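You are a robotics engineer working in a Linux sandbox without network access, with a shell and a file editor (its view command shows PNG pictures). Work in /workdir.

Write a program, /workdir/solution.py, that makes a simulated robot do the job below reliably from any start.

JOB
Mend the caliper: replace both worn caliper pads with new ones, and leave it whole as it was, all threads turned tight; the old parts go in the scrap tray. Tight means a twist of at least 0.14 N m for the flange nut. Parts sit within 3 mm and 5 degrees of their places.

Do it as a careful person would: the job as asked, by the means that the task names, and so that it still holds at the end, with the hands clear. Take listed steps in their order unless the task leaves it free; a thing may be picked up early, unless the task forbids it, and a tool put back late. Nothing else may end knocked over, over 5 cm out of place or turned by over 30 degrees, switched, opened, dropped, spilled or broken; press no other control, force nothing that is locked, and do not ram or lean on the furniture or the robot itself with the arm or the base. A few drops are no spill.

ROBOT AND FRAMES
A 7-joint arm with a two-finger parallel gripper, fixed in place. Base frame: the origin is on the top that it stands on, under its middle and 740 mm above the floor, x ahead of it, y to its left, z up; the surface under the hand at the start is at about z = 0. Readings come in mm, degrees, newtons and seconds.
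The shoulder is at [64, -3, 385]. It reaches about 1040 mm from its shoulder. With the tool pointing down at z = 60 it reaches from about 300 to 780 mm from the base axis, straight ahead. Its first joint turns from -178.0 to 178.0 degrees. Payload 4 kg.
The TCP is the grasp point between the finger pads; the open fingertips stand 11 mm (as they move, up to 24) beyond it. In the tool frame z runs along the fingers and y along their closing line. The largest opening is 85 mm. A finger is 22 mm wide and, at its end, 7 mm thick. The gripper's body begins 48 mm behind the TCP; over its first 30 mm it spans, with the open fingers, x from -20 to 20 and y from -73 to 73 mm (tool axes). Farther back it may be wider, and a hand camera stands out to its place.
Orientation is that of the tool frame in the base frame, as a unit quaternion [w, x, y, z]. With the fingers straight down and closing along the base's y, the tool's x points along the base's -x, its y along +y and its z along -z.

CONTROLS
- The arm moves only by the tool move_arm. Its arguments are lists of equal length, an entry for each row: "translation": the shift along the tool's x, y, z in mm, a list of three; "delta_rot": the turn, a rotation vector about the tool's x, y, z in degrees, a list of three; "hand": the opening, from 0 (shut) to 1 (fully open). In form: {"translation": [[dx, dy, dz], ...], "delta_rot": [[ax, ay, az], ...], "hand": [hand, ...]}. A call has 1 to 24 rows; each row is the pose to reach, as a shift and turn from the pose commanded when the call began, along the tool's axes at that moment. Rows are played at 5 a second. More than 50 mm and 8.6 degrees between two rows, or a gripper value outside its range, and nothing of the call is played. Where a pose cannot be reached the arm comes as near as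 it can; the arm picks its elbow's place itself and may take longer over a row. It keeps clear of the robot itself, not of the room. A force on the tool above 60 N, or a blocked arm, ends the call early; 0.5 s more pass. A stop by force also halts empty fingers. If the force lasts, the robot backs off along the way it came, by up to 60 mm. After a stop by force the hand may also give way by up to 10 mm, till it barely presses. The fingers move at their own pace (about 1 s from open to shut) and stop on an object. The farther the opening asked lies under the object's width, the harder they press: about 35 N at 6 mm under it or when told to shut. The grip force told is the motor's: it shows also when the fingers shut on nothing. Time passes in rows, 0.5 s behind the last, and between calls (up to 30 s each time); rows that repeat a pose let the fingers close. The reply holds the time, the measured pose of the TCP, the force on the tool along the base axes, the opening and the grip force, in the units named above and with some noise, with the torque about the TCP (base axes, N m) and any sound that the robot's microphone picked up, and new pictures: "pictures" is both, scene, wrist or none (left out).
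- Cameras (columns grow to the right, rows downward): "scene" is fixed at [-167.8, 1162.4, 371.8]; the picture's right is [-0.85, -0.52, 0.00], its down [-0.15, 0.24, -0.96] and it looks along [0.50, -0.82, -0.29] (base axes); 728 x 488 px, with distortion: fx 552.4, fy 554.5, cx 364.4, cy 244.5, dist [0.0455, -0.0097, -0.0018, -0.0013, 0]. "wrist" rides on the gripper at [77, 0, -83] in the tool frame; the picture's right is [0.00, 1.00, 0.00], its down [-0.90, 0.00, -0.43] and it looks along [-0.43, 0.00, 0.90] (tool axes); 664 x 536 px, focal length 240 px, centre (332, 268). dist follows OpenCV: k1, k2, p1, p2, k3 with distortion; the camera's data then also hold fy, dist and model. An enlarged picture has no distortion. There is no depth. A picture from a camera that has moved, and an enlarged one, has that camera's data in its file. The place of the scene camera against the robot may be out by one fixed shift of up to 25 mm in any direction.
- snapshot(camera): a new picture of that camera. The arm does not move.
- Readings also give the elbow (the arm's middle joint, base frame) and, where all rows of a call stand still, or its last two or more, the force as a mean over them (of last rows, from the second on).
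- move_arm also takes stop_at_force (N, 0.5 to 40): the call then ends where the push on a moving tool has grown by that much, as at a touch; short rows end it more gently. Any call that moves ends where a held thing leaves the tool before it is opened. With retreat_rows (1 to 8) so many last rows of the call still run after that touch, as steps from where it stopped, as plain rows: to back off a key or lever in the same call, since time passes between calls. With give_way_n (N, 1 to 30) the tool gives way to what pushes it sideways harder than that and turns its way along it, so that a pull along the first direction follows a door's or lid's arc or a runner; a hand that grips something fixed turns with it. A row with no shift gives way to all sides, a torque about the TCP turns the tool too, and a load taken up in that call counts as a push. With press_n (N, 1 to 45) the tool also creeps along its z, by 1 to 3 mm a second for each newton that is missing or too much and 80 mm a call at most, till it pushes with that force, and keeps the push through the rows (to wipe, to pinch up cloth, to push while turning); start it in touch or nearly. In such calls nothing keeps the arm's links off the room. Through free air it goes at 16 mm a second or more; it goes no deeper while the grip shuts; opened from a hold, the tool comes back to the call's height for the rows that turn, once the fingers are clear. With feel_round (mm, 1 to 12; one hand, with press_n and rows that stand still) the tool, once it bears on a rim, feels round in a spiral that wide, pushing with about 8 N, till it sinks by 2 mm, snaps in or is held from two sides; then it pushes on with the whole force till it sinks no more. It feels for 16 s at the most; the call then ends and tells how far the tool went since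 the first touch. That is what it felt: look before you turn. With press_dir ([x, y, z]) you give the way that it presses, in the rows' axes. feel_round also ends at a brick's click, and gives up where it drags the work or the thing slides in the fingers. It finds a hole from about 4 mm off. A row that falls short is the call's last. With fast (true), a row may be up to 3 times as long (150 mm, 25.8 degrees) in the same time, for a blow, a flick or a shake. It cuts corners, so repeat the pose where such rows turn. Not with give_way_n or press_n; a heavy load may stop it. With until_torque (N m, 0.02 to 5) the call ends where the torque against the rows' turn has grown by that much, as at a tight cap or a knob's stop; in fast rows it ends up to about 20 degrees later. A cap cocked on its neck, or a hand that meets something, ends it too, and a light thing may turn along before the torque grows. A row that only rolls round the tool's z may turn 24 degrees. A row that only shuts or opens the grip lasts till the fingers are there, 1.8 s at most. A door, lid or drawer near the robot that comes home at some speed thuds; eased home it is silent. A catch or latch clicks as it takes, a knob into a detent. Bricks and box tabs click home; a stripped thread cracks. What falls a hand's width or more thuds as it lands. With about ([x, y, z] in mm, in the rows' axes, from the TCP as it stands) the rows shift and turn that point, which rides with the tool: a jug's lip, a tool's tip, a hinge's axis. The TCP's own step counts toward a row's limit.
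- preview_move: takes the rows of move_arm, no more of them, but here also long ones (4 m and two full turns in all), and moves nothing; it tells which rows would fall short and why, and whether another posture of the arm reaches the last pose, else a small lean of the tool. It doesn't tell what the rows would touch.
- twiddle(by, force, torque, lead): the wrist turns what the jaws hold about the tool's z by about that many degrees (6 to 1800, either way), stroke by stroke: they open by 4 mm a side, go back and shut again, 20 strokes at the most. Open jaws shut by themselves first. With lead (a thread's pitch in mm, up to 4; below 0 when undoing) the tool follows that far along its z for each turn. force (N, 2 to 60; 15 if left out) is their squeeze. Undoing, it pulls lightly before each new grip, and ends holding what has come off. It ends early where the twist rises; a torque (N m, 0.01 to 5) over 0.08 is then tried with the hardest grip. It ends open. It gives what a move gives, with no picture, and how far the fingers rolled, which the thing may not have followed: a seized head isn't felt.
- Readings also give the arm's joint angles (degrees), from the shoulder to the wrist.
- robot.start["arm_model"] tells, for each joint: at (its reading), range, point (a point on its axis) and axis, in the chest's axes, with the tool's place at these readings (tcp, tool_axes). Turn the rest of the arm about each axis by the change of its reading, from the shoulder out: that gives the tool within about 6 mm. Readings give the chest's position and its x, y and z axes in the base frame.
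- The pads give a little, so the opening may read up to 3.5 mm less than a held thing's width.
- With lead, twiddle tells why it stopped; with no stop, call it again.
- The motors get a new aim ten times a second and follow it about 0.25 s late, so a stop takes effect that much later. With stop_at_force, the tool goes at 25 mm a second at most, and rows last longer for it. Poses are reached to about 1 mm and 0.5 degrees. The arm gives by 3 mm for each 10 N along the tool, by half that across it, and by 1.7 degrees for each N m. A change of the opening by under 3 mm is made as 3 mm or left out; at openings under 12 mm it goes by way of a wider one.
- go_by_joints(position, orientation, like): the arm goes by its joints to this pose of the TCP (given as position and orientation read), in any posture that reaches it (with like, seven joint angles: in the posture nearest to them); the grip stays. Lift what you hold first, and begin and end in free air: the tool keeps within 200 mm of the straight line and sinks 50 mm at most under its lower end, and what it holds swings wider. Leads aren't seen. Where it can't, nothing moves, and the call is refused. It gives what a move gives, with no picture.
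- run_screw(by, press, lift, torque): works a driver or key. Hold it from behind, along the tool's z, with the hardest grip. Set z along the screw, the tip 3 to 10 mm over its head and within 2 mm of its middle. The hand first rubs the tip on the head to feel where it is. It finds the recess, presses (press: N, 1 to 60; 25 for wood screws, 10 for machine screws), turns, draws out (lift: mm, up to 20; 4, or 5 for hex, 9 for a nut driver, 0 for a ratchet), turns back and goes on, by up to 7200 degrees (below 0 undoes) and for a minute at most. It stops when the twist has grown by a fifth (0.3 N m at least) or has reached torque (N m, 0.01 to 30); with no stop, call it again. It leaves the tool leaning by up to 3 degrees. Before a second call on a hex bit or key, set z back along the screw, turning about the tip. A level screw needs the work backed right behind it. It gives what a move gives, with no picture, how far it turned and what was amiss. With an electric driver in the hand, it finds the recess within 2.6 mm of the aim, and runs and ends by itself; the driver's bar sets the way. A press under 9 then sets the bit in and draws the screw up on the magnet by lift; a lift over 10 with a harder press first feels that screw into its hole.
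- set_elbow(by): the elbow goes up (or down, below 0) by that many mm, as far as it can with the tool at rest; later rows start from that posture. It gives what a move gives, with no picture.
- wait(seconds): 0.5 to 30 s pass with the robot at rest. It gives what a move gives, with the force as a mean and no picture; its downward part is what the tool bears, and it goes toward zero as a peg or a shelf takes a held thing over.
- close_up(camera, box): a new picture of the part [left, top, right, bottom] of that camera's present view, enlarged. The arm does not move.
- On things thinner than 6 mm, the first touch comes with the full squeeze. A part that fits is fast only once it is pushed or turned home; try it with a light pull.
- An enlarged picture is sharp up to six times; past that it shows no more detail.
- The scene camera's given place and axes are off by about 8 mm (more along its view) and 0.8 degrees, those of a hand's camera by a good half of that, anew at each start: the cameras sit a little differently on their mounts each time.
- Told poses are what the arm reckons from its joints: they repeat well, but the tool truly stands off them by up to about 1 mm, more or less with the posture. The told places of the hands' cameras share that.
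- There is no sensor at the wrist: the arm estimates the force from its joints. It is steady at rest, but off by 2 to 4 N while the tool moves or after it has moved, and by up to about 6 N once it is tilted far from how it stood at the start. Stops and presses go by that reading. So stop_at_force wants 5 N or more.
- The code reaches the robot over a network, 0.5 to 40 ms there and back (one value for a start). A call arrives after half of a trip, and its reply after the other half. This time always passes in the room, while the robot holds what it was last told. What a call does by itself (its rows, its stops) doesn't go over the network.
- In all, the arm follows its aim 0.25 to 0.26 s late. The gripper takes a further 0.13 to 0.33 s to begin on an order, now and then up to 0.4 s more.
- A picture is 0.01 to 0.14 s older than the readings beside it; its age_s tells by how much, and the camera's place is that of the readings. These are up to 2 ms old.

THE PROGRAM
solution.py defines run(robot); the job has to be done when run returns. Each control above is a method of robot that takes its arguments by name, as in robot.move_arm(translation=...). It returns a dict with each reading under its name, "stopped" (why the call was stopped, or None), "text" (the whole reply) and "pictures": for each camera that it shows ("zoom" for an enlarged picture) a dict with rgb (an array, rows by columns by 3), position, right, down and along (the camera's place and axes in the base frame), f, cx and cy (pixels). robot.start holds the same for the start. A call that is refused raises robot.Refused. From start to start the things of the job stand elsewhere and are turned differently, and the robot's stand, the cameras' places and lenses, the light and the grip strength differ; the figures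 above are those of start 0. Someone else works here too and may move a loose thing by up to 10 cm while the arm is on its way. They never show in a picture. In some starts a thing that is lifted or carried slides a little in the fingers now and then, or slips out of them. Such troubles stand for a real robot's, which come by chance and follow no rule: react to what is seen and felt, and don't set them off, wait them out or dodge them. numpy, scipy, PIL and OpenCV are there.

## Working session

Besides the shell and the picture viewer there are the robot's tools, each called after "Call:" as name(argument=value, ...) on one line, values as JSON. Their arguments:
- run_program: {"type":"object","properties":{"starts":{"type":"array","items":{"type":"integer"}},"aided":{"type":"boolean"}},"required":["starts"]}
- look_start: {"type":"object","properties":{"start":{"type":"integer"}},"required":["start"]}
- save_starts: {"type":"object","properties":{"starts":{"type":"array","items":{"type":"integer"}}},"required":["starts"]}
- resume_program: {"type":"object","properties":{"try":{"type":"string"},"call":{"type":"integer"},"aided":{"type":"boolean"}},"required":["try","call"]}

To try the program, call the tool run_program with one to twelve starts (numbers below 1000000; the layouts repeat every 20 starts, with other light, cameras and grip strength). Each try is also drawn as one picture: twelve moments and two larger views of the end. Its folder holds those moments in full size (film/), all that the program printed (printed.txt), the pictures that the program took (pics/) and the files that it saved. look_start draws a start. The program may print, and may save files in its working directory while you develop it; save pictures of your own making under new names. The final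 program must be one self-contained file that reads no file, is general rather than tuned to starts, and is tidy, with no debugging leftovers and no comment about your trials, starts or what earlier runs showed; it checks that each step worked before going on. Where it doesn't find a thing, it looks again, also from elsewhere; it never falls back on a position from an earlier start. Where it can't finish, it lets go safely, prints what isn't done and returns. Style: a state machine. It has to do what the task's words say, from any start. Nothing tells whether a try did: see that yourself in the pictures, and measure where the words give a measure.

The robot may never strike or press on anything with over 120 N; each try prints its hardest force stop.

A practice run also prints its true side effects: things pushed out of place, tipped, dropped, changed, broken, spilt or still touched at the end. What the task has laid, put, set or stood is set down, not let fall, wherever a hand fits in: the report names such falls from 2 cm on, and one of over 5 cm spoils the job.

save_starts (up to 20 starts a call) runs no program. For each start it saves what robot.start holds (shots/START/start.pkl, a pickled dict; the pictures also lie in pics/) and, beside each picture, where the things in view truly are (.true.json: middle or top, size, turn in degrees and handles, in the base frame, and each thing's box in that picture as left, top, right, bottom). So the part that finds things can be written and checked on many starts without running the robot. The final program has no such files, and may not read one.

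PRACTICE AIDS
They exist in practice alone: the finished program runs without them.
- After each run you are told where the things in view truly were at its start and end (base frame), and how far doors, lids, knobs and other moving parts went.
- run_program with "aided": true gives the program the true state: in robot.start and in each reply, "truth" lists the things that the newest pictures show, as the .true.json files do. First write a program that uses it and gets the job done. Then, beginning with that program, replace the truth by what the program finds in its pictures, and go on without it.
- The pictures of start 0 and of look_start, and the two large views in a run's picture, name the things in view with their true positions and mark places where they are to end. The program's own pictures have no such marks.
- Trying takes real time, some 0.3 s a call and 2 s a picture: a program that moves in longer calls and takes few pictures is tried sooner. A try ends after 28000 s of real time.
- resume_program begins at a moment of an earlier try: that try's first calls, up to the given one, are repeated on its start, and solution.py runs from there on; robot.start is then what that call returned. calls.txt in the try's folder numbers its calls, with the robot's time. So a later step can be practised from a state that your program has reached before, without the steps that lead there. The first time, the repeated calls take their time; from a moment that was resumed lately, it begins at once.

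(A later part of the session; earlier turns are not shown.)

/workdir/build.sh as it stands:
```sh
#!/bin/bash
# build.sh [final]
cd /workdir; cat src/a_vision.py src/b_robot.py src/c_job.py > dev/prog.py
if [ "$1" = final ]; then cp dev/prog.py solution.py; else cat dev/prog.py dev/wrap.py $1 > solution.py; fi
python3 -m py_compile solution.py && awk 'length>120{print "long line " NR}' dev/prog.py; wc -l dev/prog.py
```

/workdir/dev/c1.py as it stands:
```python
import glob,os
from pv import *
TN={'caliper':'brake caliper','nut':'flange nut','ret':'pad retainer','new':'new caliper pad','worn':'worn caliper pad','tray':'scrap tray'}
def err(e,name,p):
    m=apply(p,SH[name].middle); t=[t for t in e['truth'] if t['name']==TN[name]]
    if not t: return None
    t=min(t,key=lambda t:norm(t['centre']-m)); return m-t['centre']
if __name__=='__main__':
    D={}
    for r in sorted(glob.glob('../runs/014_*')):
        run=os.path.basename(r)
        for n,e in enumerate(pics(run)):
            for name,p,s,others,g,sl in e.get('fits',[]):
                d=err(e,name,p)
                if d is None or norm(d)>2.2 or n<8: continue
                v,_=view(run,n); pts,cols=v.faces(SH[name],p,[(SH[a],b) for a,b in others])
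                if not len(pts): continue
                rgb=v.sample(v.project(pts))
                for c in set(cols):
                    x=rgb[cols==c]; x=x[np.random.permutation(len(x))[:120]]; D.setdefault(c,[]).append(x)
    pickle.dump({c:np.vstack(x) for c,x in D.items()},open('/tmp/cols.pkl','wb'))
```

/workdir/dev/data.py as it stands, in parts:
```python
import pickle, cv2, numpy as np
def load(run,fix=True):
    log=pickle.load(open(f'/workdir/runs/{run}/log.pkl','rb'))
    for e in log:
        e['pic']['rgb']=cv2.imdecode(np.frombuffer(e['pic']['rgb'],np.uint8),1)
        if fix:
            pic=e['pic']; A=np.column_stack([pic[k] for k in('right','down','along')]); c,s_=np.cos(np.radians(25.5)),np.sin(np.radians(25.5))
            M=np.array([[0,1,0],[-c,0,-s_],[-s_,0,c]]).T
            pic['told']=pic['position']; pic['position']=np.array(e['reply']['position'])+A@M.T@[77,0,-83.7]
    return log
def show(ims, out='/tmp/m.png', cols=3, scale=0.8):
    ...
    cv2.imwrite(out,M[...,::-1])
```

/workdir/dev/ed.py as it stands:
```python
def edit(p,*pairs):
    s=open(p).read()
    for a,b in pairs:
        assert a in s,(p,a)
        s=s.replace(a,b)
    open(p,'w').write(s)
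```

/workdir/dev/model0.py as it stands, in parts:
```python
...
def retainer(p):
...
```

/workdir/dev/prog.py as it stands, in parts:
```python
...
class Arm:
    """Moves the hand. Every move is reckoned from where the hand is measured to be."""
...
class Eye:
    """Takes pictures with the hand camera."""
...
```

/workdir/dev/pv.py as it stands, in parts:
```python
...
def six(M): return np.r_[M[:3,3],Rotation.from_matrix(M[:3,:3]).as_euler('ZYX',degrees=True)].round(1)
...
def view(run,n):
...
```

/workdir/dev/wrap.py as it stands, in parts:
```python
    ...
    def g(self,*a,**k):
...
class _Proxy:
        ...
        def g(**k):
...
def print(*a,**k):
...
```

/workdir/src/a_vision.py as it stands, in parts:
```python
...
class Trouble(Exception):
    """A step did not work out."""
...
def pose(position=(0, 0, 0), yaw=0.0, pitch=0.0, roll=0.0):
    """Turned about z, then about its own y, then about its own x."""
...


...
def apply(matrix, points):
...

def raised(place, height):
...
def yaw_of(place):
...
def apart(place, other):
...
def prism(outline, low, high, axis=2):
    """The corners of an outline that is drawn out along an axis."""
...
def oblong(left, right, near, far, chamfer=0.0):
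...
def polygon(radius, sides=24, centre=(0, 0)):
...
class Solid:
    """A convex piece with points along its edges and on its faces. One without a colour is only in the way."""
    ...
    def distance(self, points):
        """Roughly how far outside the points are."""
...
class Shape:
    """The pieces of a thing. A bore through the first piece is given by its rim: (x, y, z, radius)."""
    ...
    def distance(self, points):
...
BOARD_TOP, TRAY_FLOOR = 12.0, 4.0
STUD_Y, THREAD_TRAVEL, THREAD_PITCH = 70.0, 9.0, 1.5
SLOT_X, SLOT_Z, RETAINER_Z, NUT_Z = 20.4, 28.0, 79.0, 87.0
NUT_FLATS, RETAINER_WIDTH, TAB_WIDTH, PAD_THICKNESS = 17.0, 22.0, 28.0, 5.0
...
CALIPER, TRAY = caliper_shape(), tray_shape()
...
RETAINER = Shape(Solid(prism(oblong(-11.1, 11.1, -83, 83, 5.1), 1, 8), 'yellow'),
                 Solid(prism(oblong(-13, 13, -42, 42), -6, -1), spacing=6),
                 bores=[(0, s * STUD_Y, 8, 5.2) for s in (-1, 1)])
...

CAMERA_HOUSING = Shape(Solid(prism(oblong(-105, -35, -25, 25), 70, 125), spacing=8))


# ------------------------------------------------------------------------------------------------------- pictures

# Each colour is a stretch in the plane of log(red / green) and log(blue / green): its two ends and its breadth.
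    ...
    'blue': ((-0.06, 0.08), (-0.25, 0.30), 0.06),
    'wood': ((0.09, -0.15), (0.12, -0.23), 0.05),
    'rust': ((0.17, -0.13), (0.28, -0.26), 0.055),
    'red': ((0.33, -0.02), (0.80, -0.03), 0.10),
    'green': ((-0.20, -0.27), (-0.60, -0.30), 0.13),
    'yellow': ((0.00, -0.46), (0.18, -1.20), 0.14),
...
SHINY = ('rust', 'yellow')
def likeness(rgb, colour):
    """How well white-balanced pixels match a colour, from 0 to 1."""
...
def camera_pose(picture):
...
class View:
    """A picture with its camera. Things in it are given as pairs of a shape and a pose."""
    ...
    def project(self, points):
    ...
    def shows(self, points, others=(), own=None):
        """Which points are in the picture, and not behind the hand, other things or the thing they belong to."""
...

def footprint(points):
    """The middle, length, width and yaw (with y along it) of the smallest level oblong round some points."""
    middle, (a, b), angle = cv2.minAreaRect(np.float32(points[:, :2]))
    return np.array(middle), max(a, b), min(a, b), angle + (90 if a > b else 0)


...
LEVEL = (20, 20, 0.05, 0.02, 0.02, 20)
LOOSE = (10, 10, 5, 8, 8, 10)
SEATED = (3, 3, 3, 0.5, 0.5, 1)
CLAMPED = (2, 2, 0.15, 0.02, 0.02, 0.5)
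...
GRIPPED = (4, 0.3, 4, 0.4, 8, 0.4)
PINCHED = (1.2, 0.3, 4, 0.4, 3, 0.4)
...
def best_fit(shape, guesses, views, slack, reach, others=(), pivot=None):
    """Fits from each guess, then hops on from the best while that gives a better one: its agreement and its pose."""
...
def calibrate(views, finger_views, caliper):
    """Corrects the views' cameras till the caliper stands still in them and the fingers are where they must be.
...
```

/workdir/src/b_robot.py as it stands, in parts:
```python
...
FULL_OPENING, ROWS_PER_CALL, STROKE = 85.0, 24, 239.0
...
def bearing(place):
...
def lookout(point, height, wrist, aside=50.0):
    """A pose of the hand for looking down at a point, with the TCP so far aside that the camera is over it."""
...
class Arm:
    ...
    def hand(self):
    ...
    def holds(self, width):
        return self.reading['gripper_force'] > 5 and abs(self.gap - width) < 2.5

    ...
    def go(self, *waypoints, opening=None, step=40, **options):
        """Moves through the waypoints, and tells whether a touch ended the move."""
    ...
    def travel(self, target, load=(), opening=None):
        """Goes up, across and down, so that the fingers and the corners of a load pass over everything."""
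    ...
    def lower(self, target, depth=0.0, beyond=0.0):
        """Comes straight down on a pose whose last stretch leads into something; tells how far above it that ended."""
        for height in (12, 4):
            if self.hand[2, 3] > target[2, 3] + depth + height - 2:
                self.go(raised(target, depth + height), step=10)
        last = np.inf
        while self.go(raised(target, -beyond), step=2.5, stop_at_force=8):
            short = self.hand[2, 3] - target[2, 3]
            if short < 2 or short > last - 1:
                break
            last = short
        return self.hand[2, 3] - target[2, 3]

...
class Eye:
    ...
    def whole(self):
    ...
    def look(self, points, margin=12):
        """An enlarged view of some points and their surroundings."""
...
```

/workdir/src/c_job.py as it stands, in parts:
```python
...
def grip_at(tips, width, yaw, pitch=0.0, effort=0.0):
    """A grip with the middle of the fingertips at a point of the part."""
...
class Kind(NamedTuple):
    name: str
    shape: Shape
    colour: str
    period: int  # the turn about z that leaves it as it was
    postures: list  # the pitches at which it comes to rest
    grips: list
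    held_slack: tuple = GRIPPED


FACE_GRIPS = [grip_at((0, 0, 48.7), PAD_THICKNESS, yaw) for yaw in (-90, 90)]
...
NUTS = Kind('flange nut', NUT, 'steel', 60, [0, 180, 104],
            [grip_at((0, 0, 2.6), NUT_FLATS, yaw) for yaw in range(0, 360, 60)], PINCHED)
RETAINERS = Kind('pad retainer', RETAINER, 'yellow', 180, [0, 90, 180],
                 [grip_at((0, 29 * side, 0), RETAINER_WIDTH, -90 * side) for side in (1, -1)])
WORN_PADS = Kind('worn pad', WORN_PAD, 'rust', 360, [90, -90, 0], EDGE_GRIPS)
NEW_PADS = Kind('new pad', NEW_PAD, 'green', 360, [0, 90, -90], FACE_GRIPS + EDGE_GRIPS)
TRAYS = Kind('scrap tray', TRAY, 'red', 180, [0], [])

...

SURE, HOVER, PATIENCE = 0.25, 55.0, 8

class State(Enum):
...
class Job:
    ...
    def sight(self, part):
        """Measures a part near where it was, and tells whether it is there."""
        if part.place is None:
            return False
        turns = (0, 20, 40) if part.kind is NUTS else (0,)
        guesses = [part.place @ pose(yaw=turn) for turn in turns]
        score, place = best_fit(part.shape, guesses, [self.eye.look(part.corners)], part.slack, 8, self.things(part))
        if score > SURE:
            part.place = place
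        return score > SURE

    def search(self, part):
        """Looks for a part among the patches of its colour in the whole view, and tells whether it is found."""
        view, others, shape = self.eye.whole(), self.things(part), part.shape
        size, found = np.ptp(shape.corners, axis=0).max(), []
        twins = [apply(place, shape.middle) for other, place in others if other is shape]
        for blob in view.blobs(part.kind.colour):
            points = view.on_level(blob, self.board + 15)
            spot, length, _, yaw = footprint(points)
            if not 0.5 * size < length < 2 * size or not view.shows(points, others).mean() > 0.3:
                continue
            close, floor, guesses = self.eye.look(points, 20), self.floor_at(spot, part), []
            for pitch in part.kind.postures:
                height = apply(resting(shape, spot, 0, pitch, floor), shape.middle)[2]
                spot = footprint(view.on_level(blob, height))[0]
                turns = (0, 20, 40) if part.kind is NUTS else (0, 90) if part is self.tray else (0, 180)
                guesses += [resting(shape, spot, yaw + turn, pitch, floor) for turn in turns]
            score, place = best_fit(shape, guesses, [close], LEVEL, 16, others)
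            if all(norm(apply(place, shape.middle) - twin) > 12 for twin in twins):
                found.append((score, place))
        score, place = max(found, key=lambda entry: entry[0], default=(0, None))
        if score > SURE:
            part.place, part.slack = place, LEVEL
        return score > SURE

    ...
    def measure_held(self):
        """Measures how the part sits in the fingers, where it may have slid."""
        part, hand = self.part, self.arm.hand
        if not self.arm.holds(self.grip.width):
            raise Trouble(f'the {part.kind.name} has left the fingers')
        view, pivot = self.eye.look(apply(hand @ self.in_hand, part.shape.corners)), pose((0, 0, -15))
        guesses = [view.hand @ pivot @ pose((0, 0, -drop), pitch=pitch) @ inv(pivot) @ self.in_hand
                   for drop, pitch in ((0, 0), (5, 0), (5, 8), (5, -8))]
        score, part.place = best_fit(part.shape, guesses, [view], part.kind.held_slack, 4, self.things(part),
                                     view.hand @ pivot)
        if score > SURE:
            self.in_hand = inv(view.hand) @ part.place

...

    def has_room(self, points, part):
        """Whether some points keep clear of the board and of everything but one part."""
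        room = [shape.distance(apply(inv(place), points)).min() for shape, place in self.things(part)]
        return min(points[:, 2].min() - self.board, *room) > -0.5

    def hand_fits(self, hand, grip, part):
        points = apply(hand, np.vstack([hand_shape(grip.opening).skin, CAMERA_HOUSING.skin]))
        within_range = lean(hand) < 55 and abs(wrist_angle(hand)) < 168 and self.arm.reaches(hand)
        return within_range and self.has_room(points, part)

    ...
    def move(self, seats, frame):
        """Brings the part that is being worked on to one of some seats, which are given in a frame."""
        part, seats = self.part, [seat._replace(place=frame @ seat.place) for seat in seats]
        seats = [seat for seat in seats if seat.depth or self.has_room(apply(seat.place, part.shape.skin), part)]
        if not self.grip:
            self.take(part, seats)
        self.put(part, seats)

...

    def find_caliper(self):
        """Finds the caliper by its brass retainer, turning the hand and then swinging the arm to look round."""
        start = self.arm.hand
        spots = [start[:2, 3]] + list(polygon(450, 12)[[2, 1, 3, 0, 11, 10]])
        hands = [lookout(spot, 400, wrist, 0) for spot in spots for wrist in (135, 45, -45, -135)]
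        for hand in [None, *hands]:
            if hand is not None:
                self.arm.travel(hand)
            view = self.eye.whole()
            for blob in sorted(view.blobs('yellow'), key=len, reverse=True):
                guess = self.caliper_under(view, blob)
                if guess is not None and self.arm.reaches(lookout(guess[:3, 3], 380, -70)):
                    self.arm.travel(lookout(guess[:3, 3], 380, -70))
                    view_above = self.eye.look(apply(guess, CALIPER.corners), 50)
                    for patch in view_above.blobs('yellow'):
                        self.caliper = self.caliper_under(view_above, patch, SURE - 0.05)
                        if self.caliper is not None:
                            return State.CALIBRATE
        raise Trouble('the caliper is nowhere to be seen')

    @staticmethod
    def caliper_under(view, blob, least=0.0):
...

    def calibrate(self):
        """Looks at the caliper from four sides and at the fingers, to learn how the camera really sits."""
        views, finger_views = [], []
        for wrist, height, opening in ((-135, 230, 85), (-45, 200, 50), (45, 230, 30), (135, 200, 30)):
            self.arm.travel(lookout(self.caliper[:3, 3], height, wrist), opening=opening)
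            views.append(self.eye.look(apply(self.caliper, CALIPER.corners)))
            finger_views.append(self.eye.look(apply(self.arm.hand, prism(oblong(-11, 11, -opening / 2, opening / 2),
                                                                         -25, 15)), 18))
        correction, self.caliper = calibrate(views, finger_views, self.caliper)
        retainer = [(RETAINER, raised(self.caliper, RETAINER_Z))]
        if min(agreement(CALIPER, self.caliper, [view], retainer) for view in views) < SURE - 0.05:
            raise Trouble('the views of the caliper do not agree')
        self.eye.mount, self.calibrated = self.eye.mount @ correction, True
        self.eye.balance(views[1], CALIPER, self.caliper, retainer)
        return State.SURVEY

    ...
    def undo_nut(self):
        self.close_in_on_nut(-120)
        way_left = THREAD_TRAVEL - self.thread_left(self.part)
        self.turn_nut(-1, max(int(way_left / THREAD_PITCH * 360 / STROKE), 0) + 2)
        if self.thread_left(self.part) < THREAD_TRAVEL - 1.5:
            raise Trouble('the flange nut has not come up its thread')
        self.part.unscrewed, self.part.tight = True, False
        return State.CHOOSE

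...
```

```bash
cd /workdir/dev; python3 - <<'E'
from ed import edit
edit('../src/a_vision.py',
("'rust': ((0.17, -0.13), (0.28, -0.26), 0.055),","'rust': ((0.19, -0.18), (0.24, -0.29), 0.07),"),
("'green': ((-0.20, -0.27), (-0.60, -0.30), 0.13),","'green': ((-0.21, -0.21), (-0.56, -0.23), 0.14),"),
("'wood': ((0.09, -0.15), (0.12, -0.23), 0.05),","'wood': ((0.06, -0.12), (0.12, -0.23), 0.06),"))
E
cd ..; ./build.sh; cd dev; time python3 reg.py 014 worn new 2>/dev/null | grep -v ' old ' | head -50
```

```text
1202 dev/prog.py
new new 47 good 47 score p0,5,50 [0.45 0.49 0.71] err 0.85 bad>SURE 0
newH new 61 good 49 score p0,5,50 [0.57 0.57 0.61] err 1.56 bad>SURE 12
newS new 37 good 36 score p0,5,50 [0.49 0.51 0.58] err 1.09 bad>SURE 0
worn new 82 good 77 score p0,5,50 [0.37 0.4  0.59] err 1.08 bad>SURE 5
wornH new 22 good 20 score p0,5,50 [0.47 0.48 0.55] err 1.07 bad>SURE 2
014_start13 52 newH [0.21 3.64 0.64 2.87]
014_start13 58 newH [0.19 6.74 0.61 2.6 ]
014_start13 66 newH [0.19 6.51 0.62 2.58]
014_start13 76 newH [0.19 7.07 0.61 3.14]
014_start13 80 newH [0.2  6.33 0.62 3.  ]
014_start13 82 newH [0.2  6.83 0.6  2.63]
014_start13 94 newH [0.2  6.93 0.61 2.54]
014_start13 112 newH [0.18 7.83 0.6  2.5 ]
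014_start13 114 newH [0.19 7.58 0.62 2.5 ]
014_start13 118 newH [0.19 7.54 0.6  2.92]
014_start13 120 newH [0.2  7.08 0.62 2.87]
014_start14 37 wornH [0.45 3.06 0.57 3.06]
014_start14 38 worn [0.54 2.51 0.7  2.5 ]
014_start14 41 wornH [0.5  2.92 0.56 2.92]
014_start14 42 worn [0.55 3.14 0.62 3.14]
014_start17 42 worn [0.2  1.32 0.5  5.49]
014_start17 46 worn [0.21 1.38 0.52 5.47]
014_start17 76 worn [0.2  1.18 0.41 7.58]
014_start2 39 newH [0.58 2.71 0.62 2.69]
real	0m48.606s
user	1m32.217s
sys	0m0.441s
```

```bash
cd /workdir/dev; python3 - <<'E'
from ed import edit
edit('../src/a_vision.py',
("SEATED = (3, 3, 3, 0.5, 0.5, 1)","SEATED = (2.5, 2.5, 2.5, 0.5, 0.5, 1)"),
('''def footprint(points):''','''def likeliest_caliper(view):
    """The pose, of all within the arm's reach, at which the colours in a view are most like the whole caliper's."""
    probes = {'blue': [(x, y, 9) for x in (-52, 52) for y in range(-90, 91, 20)],
              'grey': [(x, y, 72) for x in (-32, 32) for y in range(-75, 76, 15)],
              'yellow': [(0, y, NUT_Z) for y in range(-50, 51, 10)],
              'wood': [(x, y, 0) for x, y in polygon(1) * (105, 135)]}
    spots = np.mgrid[-700:701:8, -700:701:8, BOARD_TOP:BOARD_TOP + 1].reshape(3, -1).T
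    spots = spots[(np.abs(norm(spots, axis=1) - 500) < 200) & view.shows(spots)]
    yaws = range(-90, 90, 10)
    scores = np.ones((len(yaws), len(spots)))
    for colour, points in probes.items():
        chart = cv2.blur(np.float32(likeness(view.image, colour)), (3, 3))
        for row, yaw in zip(scores, yaws):
            pixels = np.float32(view.project(spots[:, None] + apply(pose(yaw=yaw), points)))
            row *= cv2.remap(chart, pixels, None, cv2.INTER_NEAREST).mean(axis=1) + (0.5 if colour in SHINY else 0.1)
    turn, spot = np.unravel_index(scores.argmax(), scores.shape)
    return pose(spots[spot], yaws[turn])


def footprint(points):'''))
E
cd ..; ./build.sh; cd dev; cat > t10.py <<'E'
import time,json
from pv import *
class R: pass
L=[(275,480),(275,430),(275,430),(225,480),(225,530),(275,430),(225,480),(275,480),(275,530),(275,480),(225,530),(275,480),(225,530),(225,430),(275,480),(275,480),(275,480),(225,430),(275,480),(275,480)]
for s in range(60):
    r=R(); r.start=pickle.load(open(f'../shots/{s}/start.pkl','rb')); arm=Arm(r); eye=Eye(arm); v=eye.view(eye.first)
    T=json.load(open(f'../shots/{s}/pics/000_scene.true.json'))['things']; c=[t['centre'] for t in T if t['name']=='brake caliper']; c=c[0][:2] if c else L[s%20]
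    t=time.time(); g=likeliest_caliper(v); t=time.time()-t
    sc,p=best_fit(CALIPER,[g],[v],LEVEL,16,[(RETAINER,raised(g,RETAINER_Z))])
    print(s,f'{t:.1f}s',(g[:2,3]-c).round(),round(yaw_of(g)),'|',f'{sc:.2f}',(p[:2,3]-c).round(),round(yaw_of(p)))
E
python3 t10.py | sed -E 's/ +/ /g' | paste - -
```

```text
1221 dev/prog.py
0 0.4s [-7. 4.] 0 | 0.28 [-4. 3.] 0	1 0.4s [-7. -2.] 0 | 0.32 [-3. 0.] 0
2 0.5s [1. 6.] 0 | 0.29 [-2. 3.] 0	3 0.4s [267. -92.] 80 | 0.08 [ 305. -103.] 74
4 0.4s [ 3. -6.] 0 | 0.19 [ 1. -6.] 0	5 0.5s [ 1. -2.] 0 | 0.34 [ 2. -4.] 1
6 0.5s [ 3. -4.] 0 | 0.21 [ 7. -2.] -1	7 0.5s [ 1. -4.] 0 | 0.31 [-1. -6.] 0
8 0.5s [-7. -6.] 0 | 0.28 [ 0. -1.] 0	9 0.5s [ 9. -4.] 0 | 0.37 [ 7. -3.] -1
10 0.3s [3. 2.] 0 | 0.26 [4. 1.] 0	11 0.5s [1. 4.] 0 | 0.24 [-5. 5.] 0
12 0.4s [ -5. -14.] 0 | 0.23 [-1. -8.] 0	13 0.5s [ 251. -138.] 70 | 0.18 [290. -80.] 66
14 0.5s [-7. 4.] 0 | 0.29 [-4. 2.] 0	15 0.5s [ 1. -4.] 0 | 0.21 [-1. -5.] 0
16 0.5s [ 1. -4.] 0 | 0.30 [-1. -0.] 0	17 0.5s [ 3. 14.] 0 | 0.32 [2. 5.] 0
18 0.4s [9. 4.] 0 | 0.29 [3. 8.] 0	19 0.5s [-7. -4.] 0 | 0.23 [-3. 1.] 0
20 0.5s [-7. 4.] 0 | 0.27 [-7. 4.] 0	21 0.5s [-7. -2.] 0 | 0.22 [-6. -4.] 1
22 0.4s [ 9. -2.] 0 | 0.29 [4. 1.] 0	23 0.5s [-5. -4.] 0 | 0.27 [-6. 0.] 1
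24 0.4s [3. 2.] 0 | 0.33 [1. 5.] 0	25 0.5s [ 1. -2.] 0 | 0.34 [ 8. -8.] 0
26 0.5s [-13. -4.] 0 | 0.23 [-9. 3.] 0	27 0.4s [-7. 4.] 0 | 0.26 [-6. 3.] 0
28 0.5s [ 1. -6.] 0 | 0.20 [-1. -1.] -1	29 0.6s [ 1. -4.] 0 | 0.25 [-1. -0.] 0
30 0.6s [-5. 2.] 0 | 0.26 [-4. 1.] 0	31 0.5s [9. 4.] 0 | 0.27 [10. 7.] -1
32 0.7s [ 3. 10.] 0 | 0.31 [ 8. 10.] 0	33 0.7s [ -5. -10.] 0 | 0.30 [-6. -5.] 0
34 0.7s [ 1. -4.] 0 | 0.23 [ 0. -1.] 0	35 0.6s [ 1. -4.] 0 | 0.23 [-5. 1.] -1
36 0.6s [ 9. -4.] 0 | 0.26 [ 2. -0.] 0	37 0.6s [ 3. -10.] 0 | 0.20 [-3. -3.] 0
38 0.8s [ 1. -28.] 0 | 0.24 [0. 3.] 0	39 0.6s [-7. 4.] 0 | 0.35 [-3. 7.] 0
40 0.5s [ 1. -4.] 0 | 0.32 [-1. 3.] 0	41 0.6s [ 1. -10.] 0 | 0.35 [-1. -8.] 0
42 0.7s [1. 6.] 0 | 0.24 [-1. 4.] 0	43 0.6s [ -5. -12.] 0 | 0.18 [-2. -5.] -1
44 0.6s [-13. 2.] 0 | 0.41 [-3. 3.] 0	45 0.6s [-7. 6.] 0 | 0.28 [-4. 4.] 0
46 0.5s [-13. 4.] 0 | 0.22 [-6. 1.] -1	47 0.4s [ 233. -692.] 10 | 0.15 [ 246. -752.] 2
48 0.6s [1. 2.] 0 | 0.23 [-2. 9.] 0	49 0.5s [-7. -4.] 0 | 0.25 [-2. -3.] 0
50 0.5s [3. 2.] 0 | 0.32 [1. 5.] -1	51 0.5s [ 1. -12.] 0 | 0.32 [ 0. -5.] 0
52 0.6s [ 3. -14.] 0 | 0.28 [ 4. -8.] 0	53 0.6s [-5. -2.] 0 | 0.27 [-1. -4.] 0
54 0.6s [-15. 4.] 0 | 0.32 [-13. -2.] 0	55 0.5s [1. 4.] 0 | 0.28 [ 2. -3.] -1
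56 0.6s [-7. 4.] 0 | 0.34 [-2. -2.] 0	57 0.6s [3. 6.] 0 | 0.27 [7. 4.] 0
58 0.6s [ 9. -4.] 0 | 0.20 [5. 2.] -1	59 0.6s [ 1. -4.] 0 | 0.37 [11. 0.] 0
```

```bash
cd /workdir/dev; python3 - <<'E'
from ed import edit
edit('../src/a_vision.py',
("    return pose(spots[spot], yaws[turn])","    return scores.max(), pose(spots[spot], yaws[turn])"))
E
cd ..; ./build.sh; cd dev; python3 - <<'E'
s=open('t10.py').read()
s=s[:s.index("    t=time.time()")]+'''    sc,g=likeliest_caliper(v); out.append((round(sc,3),s,int(norm(g[:2,3]-c))))
    m=v.project(apply(pose((*c,12)),CALIPER.corners)); hull=cv2.convexHull(np.int32(m)); cv2.fillConvexPoly(v.image,hull,(150,135,110))
    fake.append(round(likeliest_caliper(v)[0],3))
print(sorted(out)[:25]); print(sorted(fake)[-15:])
'''
s=s.replace('class R','out=[];fake=[]\nclass R')
open('t10.py','w').write(s)
E
python3 t10.py
```

```text
1221 dev/prog.py
[(0.106, 3, 282), (0.133, 13, 286), (0.193, 47, 730), (0.194, 44, 13), (0.252, 45, 9), (0.255, 46, 13), (0.271, 17, 14), (0.282, 57, 6), (0.284, 21, 7), (0.286, 54, 15), (0.287, 56, 8), (0.289, 22, 9), (0.296, 48, 2), (0.307, 59, 4), (0.311, 23, 6), (0.314, 49, 8), (0.315, 28, 6), (0.316, 18, 9), (0.33, 53, 5), (0.366, 8, 9), (0.379, 38, 28), (0.413, 14, 8), (0.419, 5, 2), (0.428, 50, 3), (0.43, 58, 9)]
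[0.182, 0.185, 0.189, 0.193, 0.198, 0.204, 0.206, 0.207, 0.211, 0.213, 0.213, 0.214, 0.214, 0.215, 0.227]
```

```bash
cd /workdir/dev; cat > t11.py <<'E'
from pv import *
v,e=view('014_start17',2); print(six(v.hand),six(v.camera))
ims=[]
for s in (0,47,21,20):
    st=pickle.load(open(f'../shots/{s}/start.pkl','rb')); p=st['pictures']['scene']; im=p['rgb'].copy()
    V=View(p,camera_pose(p),np.ones(3))
    for x,c in ((600,(255,0,0)),(650,(255,255,0)),(700,(0,255,255))):
        for z in (0,300,400):
            a=V.project(np.array([(x,y,z) for y in (-100,200,500,700)]))
            cv2.polylines(im,[np.int32(a)],False,c,1)
    ims.append(im)
show(ims,cols=2,scale=1)
E
python3 t11.py
```

```text
[550.8 353.1 432.4 155.5  -0.4  -1.6] [ 619.6  318.6  515.8 -114.4    1.6  154.2]
```

View /tmp/m.png

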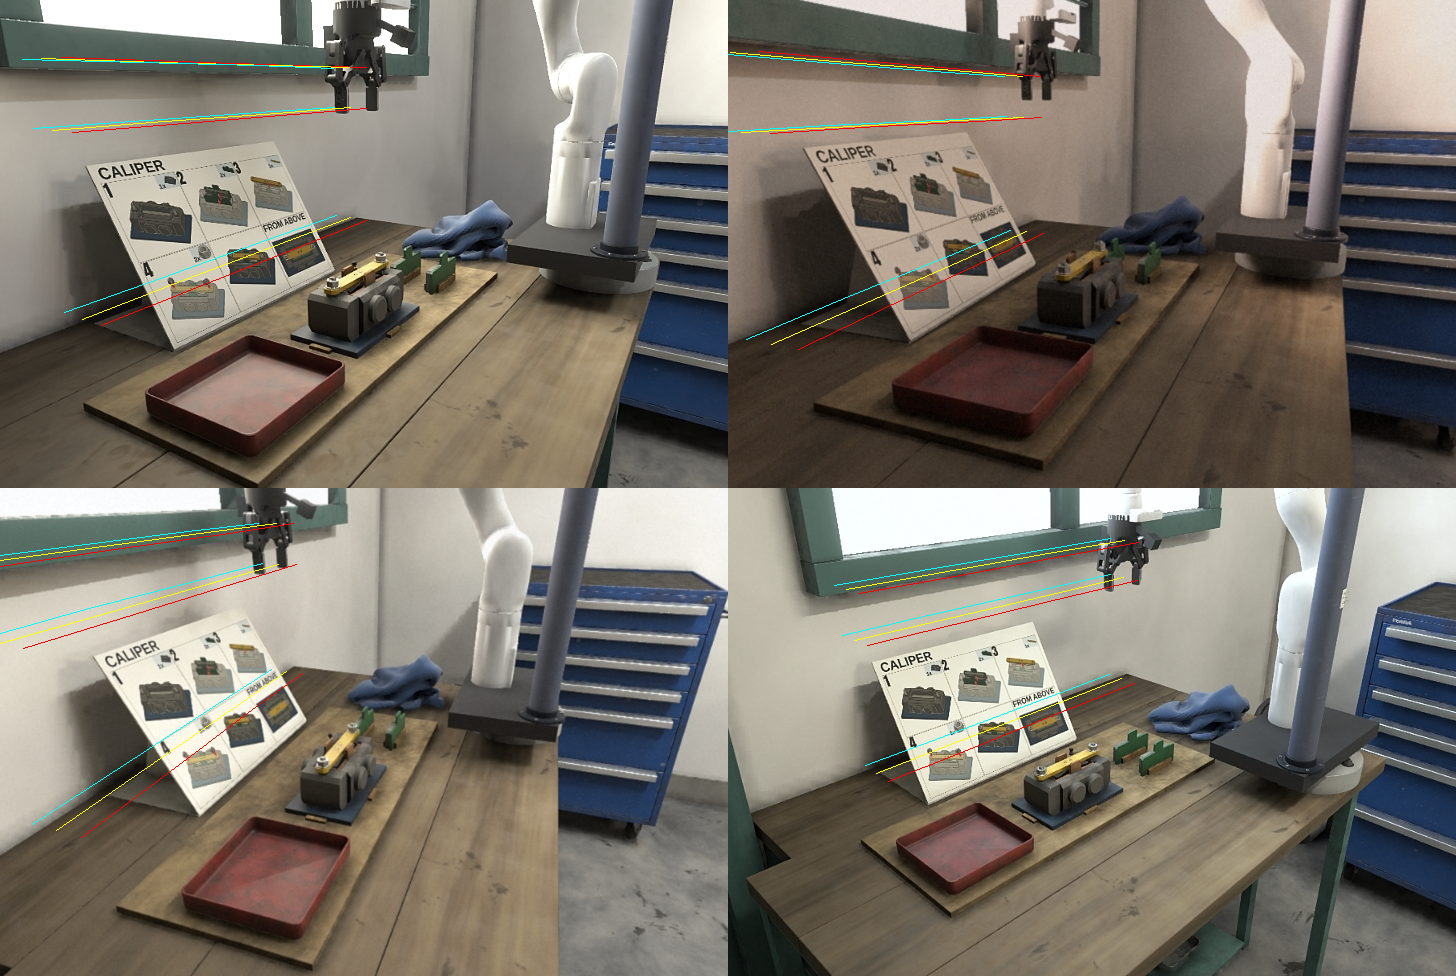

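```bash
cd /workdir/dev; python3 - <<'E'
from ed import edit
edit('../src/a_vision.py',
("    return scores.max(), pose(spots[spot], yaws[turn])","    return pose(spots[spot], yaws[turn])"),
('''

CAMERA_HOUSING = Shape(Solid(prism(oblong(-105, -35, -25, 25), 70, 125), spacing=8))
''','''

CAMERA_HOUSING = Shape(Solid(prism(oblong(-105, -35, -25, 25), 70, 125), spacing=8))
LEAFLET = Shape(Solid(prism([(192, -12), (325, 260), (400, -12)], -210, 210, axis=1), spacing=50))
'''))
s=open('../src/c_job.py').read()
a=s.index('    def find_caliper(self):'); b=s.index('    def calibrate(self):')
s=s[:a]+'''    def find_caliper(self):
        """Looks round from close to the base, till the caliper is seen at one place from several sides."""
        ahead = bearing(self.arm.hand)
        for swing in (0, -40, 40):
            spot = apply(pose(yaw=ahead + swing), (420, 0, 0))
            sightings = [self.sight_caliper(lookout(spot, 390, wrist, 0)) for wrist in (135, 45, -45, -135)]
            support = [sum(score for score, other in sightings if apart(place, other) < 35) for _, place in sightings]
            if max(support) > 0.42:
                score, self.caliper = self.sight_caliper(lookout(sightings[np.argmax(support)][1][:3, 3], 300, -135))
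                if score > 0.15:
                    return State.CALIBRATE
        raise Trouble('the caliper is nowhere to be seen')

    def sight_caliper(self, hand):
        """The caliper's likeliest pose as seen from a pose of the hand, after how well it fits."""
        self.arm.travel(hand)
        guess = likeliest_caliper(self.eye.whole())
        view = self.eye.look(apply(guess, CALIPER.corners), 40)
        return best_fit(CALIPER, [guess], [view], LEVEL, 16, [(RETAINER, raised(guess, RETAINER_Z))])

'''+s[b:]
open('../src/c_job.py','w').write(s)
edit('../src/c_job.py',
('''    grips: list
    held_slack: tuple = GRIPPED
''','''    grips: list
    reach: float = 4  # how far its edges are sought from where they should be
    held_slack: tuple = GRIPPED
'''),
("for yaw in range(0, 360, 60)], PINCHED)","for yaw in range(0, 360, 60)], 2, PINCHED)"),
("[grip_at((0, 29 * side, 0), RETAINER_WIDTH, -90 * side) for side in (1, -1)])","[grip_at((0, 29 * side, 1.5), RETAINER_WIDTH, -90 * side) for side in (1, -1)], 8)"),
("TRAYS = Kind('scrap tray', TRAY, 'red', 180, [0], [])","TRAYS = Kind('scrap tray', TRAY, 'red', 180, [0], [], 8)"),
('''        score, place = best_fit(part.shape, guesses, [self.eye.look(part.corners)], part.slack, 8, self.things(part))
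''','''        view = self.eye.look(part.corners)
        score, place = best_fit(part.shape, guesses, [view], part.slack, part.kind.reach, self.things(part))
'''),
('''            score, place = best_fit(shape, guesses, [close], LEVEL, 16, others)
            if all(norm(apply(place, shape.middle) - twin) > 12 for twin in twins):
''','''            score, place = best_fit(shape, guesses, [close], LEVEL, max(2 * part.kind.reach, 8), others)
            distinct = all(norm(apply(place, shape.middle) - twin) > 12 for twin in twins)
            if distinct and self.room(apply(place, shape.skin), part) > -4:
'''),
('''        guesses = [view.hand @ pivot @ pose((0, 0, -drop), pitch=pitch) @ inv(pivot) @ self.in_hand
                   for drop, pitch in ((0, 0), (5, 0), (5, 8), (5, -8))]
        score, part.place = best_fit(part.shape, guesses, [view], part.kind.held_slack, 4, self.things(part),
                                     view.hand @ pivot)
''','''        guesses = [raised(view.hand @ self.in_hand, -drop) for drop in (0, 5, 10)]
        score, part.place = best_fit(part.shape, guesses, [view], part.kind.held_slack, min(part.kind.reach, 4),
                                     self.things(part), view.hand @ pivot)
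'''),
('''    def has_room(self, points, part):
        """Whether some points keep clear of the board and of everything but one part."""
        room = [shape.distance(apply(inv(place), points)).min() for shape, place in self.things(part)]
        return min(points[:, 2].min() - self.board, *room) > -0.5
''','''    def room(self, points, part):
        """By how much some points keep clear of the board and of everything but one part."""
        things = self.things(part) + [(LEAFLET, self.caliper)] * (self.retainer.place is not None)
        gaps = [shape.distance(apply(inv(place), points)).min() for shape, place in things]
        return min(points[:, 2].min() - self.board, *gaps)
'''),
("return within_range and self.has_room(points, part)","return within_range and self.room(points, part) > -0.5"),
("if seat.depth or self.has_room(apply(seat.place, part.shape.skin), part)]","if seat.depth or self.room(apply(seat.place, part.shape.skin), part) > -0.5]"),
("max(int(way_left / THREAD_PITCH * 360 / STROKE), 0) + 2)","max(int(way_left / THREAD_PITCH * 360 / STROKE), 0) + 3)"),
("SURE, HOVER, PATIENCE = 0.25, 55.0, 8","SURE, HOVER, PATIENCE = 0.3, 55.0, 12"),
("for view in views) < SURE - 0.05:","for view in views) < 0.2:"),
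)
edit('../src/b_robot.py',
("abs(self.gap - width) < 2.5","abs(self.gap - width) < 4"),
('''            if self.hand[2, 3] > target[2, 3] + depth + height - 2:
                self.go(raised(target, depth + height), step=10)
''','''            above = raised(target, depth + height)
            if self.hand[2, 3] > above[2, 3] - 2 and self.go(above, step=10, stop_at_force=15):
                return self.hand[2, 3] - target[2, 3]
'''))
E
cd ..; ./build.sh; cd dev; python3 t8.py | tail -30 | cut -c1-160
```

```text
1216 dev/prog.py
[('UNDO_NUT', 'flange nut'), ('UNDO_NUT', 'flange nut'), ('PARK_RETAINER', 'pad retainer'), ('SCRAP_PAD', 'worn pad'), ('SCRAP_PAD', 'worn pad'), ('FIT_PAD', 'nTraceback (most recent call last):
  File "/workdir/dev/t8.py", line 23, in <module>
    for n in j.nuts: do(n,NUT_PARKS,C)
                     ~~^^^^^^^^^^^^^^^
  File "/workdir/dev/t8.py", line 17, in do
    seats=[s for s in seats if s.depth or j.has_room(apply(s.place,part.shape.skin),part)]
                                          ^^^^^^^^^^
AttributeError: 'Job' object has no attribute 'has_room'
```

```bash
cd /workdir/dev; sed -i 's/j.has_room(apply(s.place,part.shape.skin),part)/j.room(apply(s.place,part.shape.skin),part)>-.5/' t8.py; python3 t8.py | tail -70 | cut -c1-130 | sed -E 's/ +/ /g' | head -30
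```

```text
[('UNDO_NUT', 'flange nut'), ('UNDO_NUT', 'flange nut'), ('PARK_RETAINER', 'pad retainer'), ('SCRAP_PAD', 'worn pad'), ('SCRAP_PAD
flange nut 4 [ 0. -70. 122.8 -120. 0. 0. ] (99.3, [9.1, 162.8, 12.3, 84.4]) -> [ 112. -100. 26.8 -120. 0. 
flange nut 3 [ 0. 70. 122.8 -120. 0. 0. ] (99.3, [9.1, 70.1, 12.3, 131.7]) -> [ 112. -150. 26.8 -120. 0. 
pad retainer 2 [ 0. 29. 104.6 -90. 0. 0. ] (81.5, [7.5, 111.0, 107.9, 150.5]) -> [120. 50. 31.6 -90. 0. 0. ] (
worn pad 4 [-28.1 0. 100.5 0. -42. 0. ] (76.5, [3.7, 97.8, 111.9, 126.5]) -> [ 0. 256. 42.6 -90. 27. 0. ] (17.7,
worn pad 2 [ 12.7 0. 100.5 -0. -42. 0. ] (76.5, [4.2, 97.8, 75.3, 94.0]) -> [ 0. 184. 39.6 -90. 27. 0. ] (14.7, [
new pad 2 [ -45. -230. 72.9 -90. 0. 0. ] (48.7, [63.9, 285.0, 137.9, 132.1]) -> [-20.4 0. 100.9 -90. 0. 0. ]
new pad 1 [ 30. -230. 72.9 90. 0. 0. ] (48.7, [110.2, 352.0, 132.9, 101.5]) -> [ 20.4 0. 100.9 -90. 0. 0. 
pad retainer 1 [120. 50. 31.6 -90. 0. 0. ] (8.5, [7.7, 71.6, 103.5, 149.9]) -> [ 0. 29. 104.6 -90. 0. 0. ] (81
flange nut 2 [ 112. -100. 26.8 -120. 0. 0. ] (3.3, [14.9, 156.6, 39.4, 21.0]) -> [ 0. -70. 122.8 -120. 0. 
flange nut 1 [ 112. -150. 26.8 -120. 0. 0. ] (3.3, [24.7, 206.6, 59.7, 66.4]) -> [ 0. 70. 122.8 -120. 0. 
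[('RUN_DOWN_NUT', 'flange nut'), ('RUN_DOWN_NUT', 'flange nut')]
```

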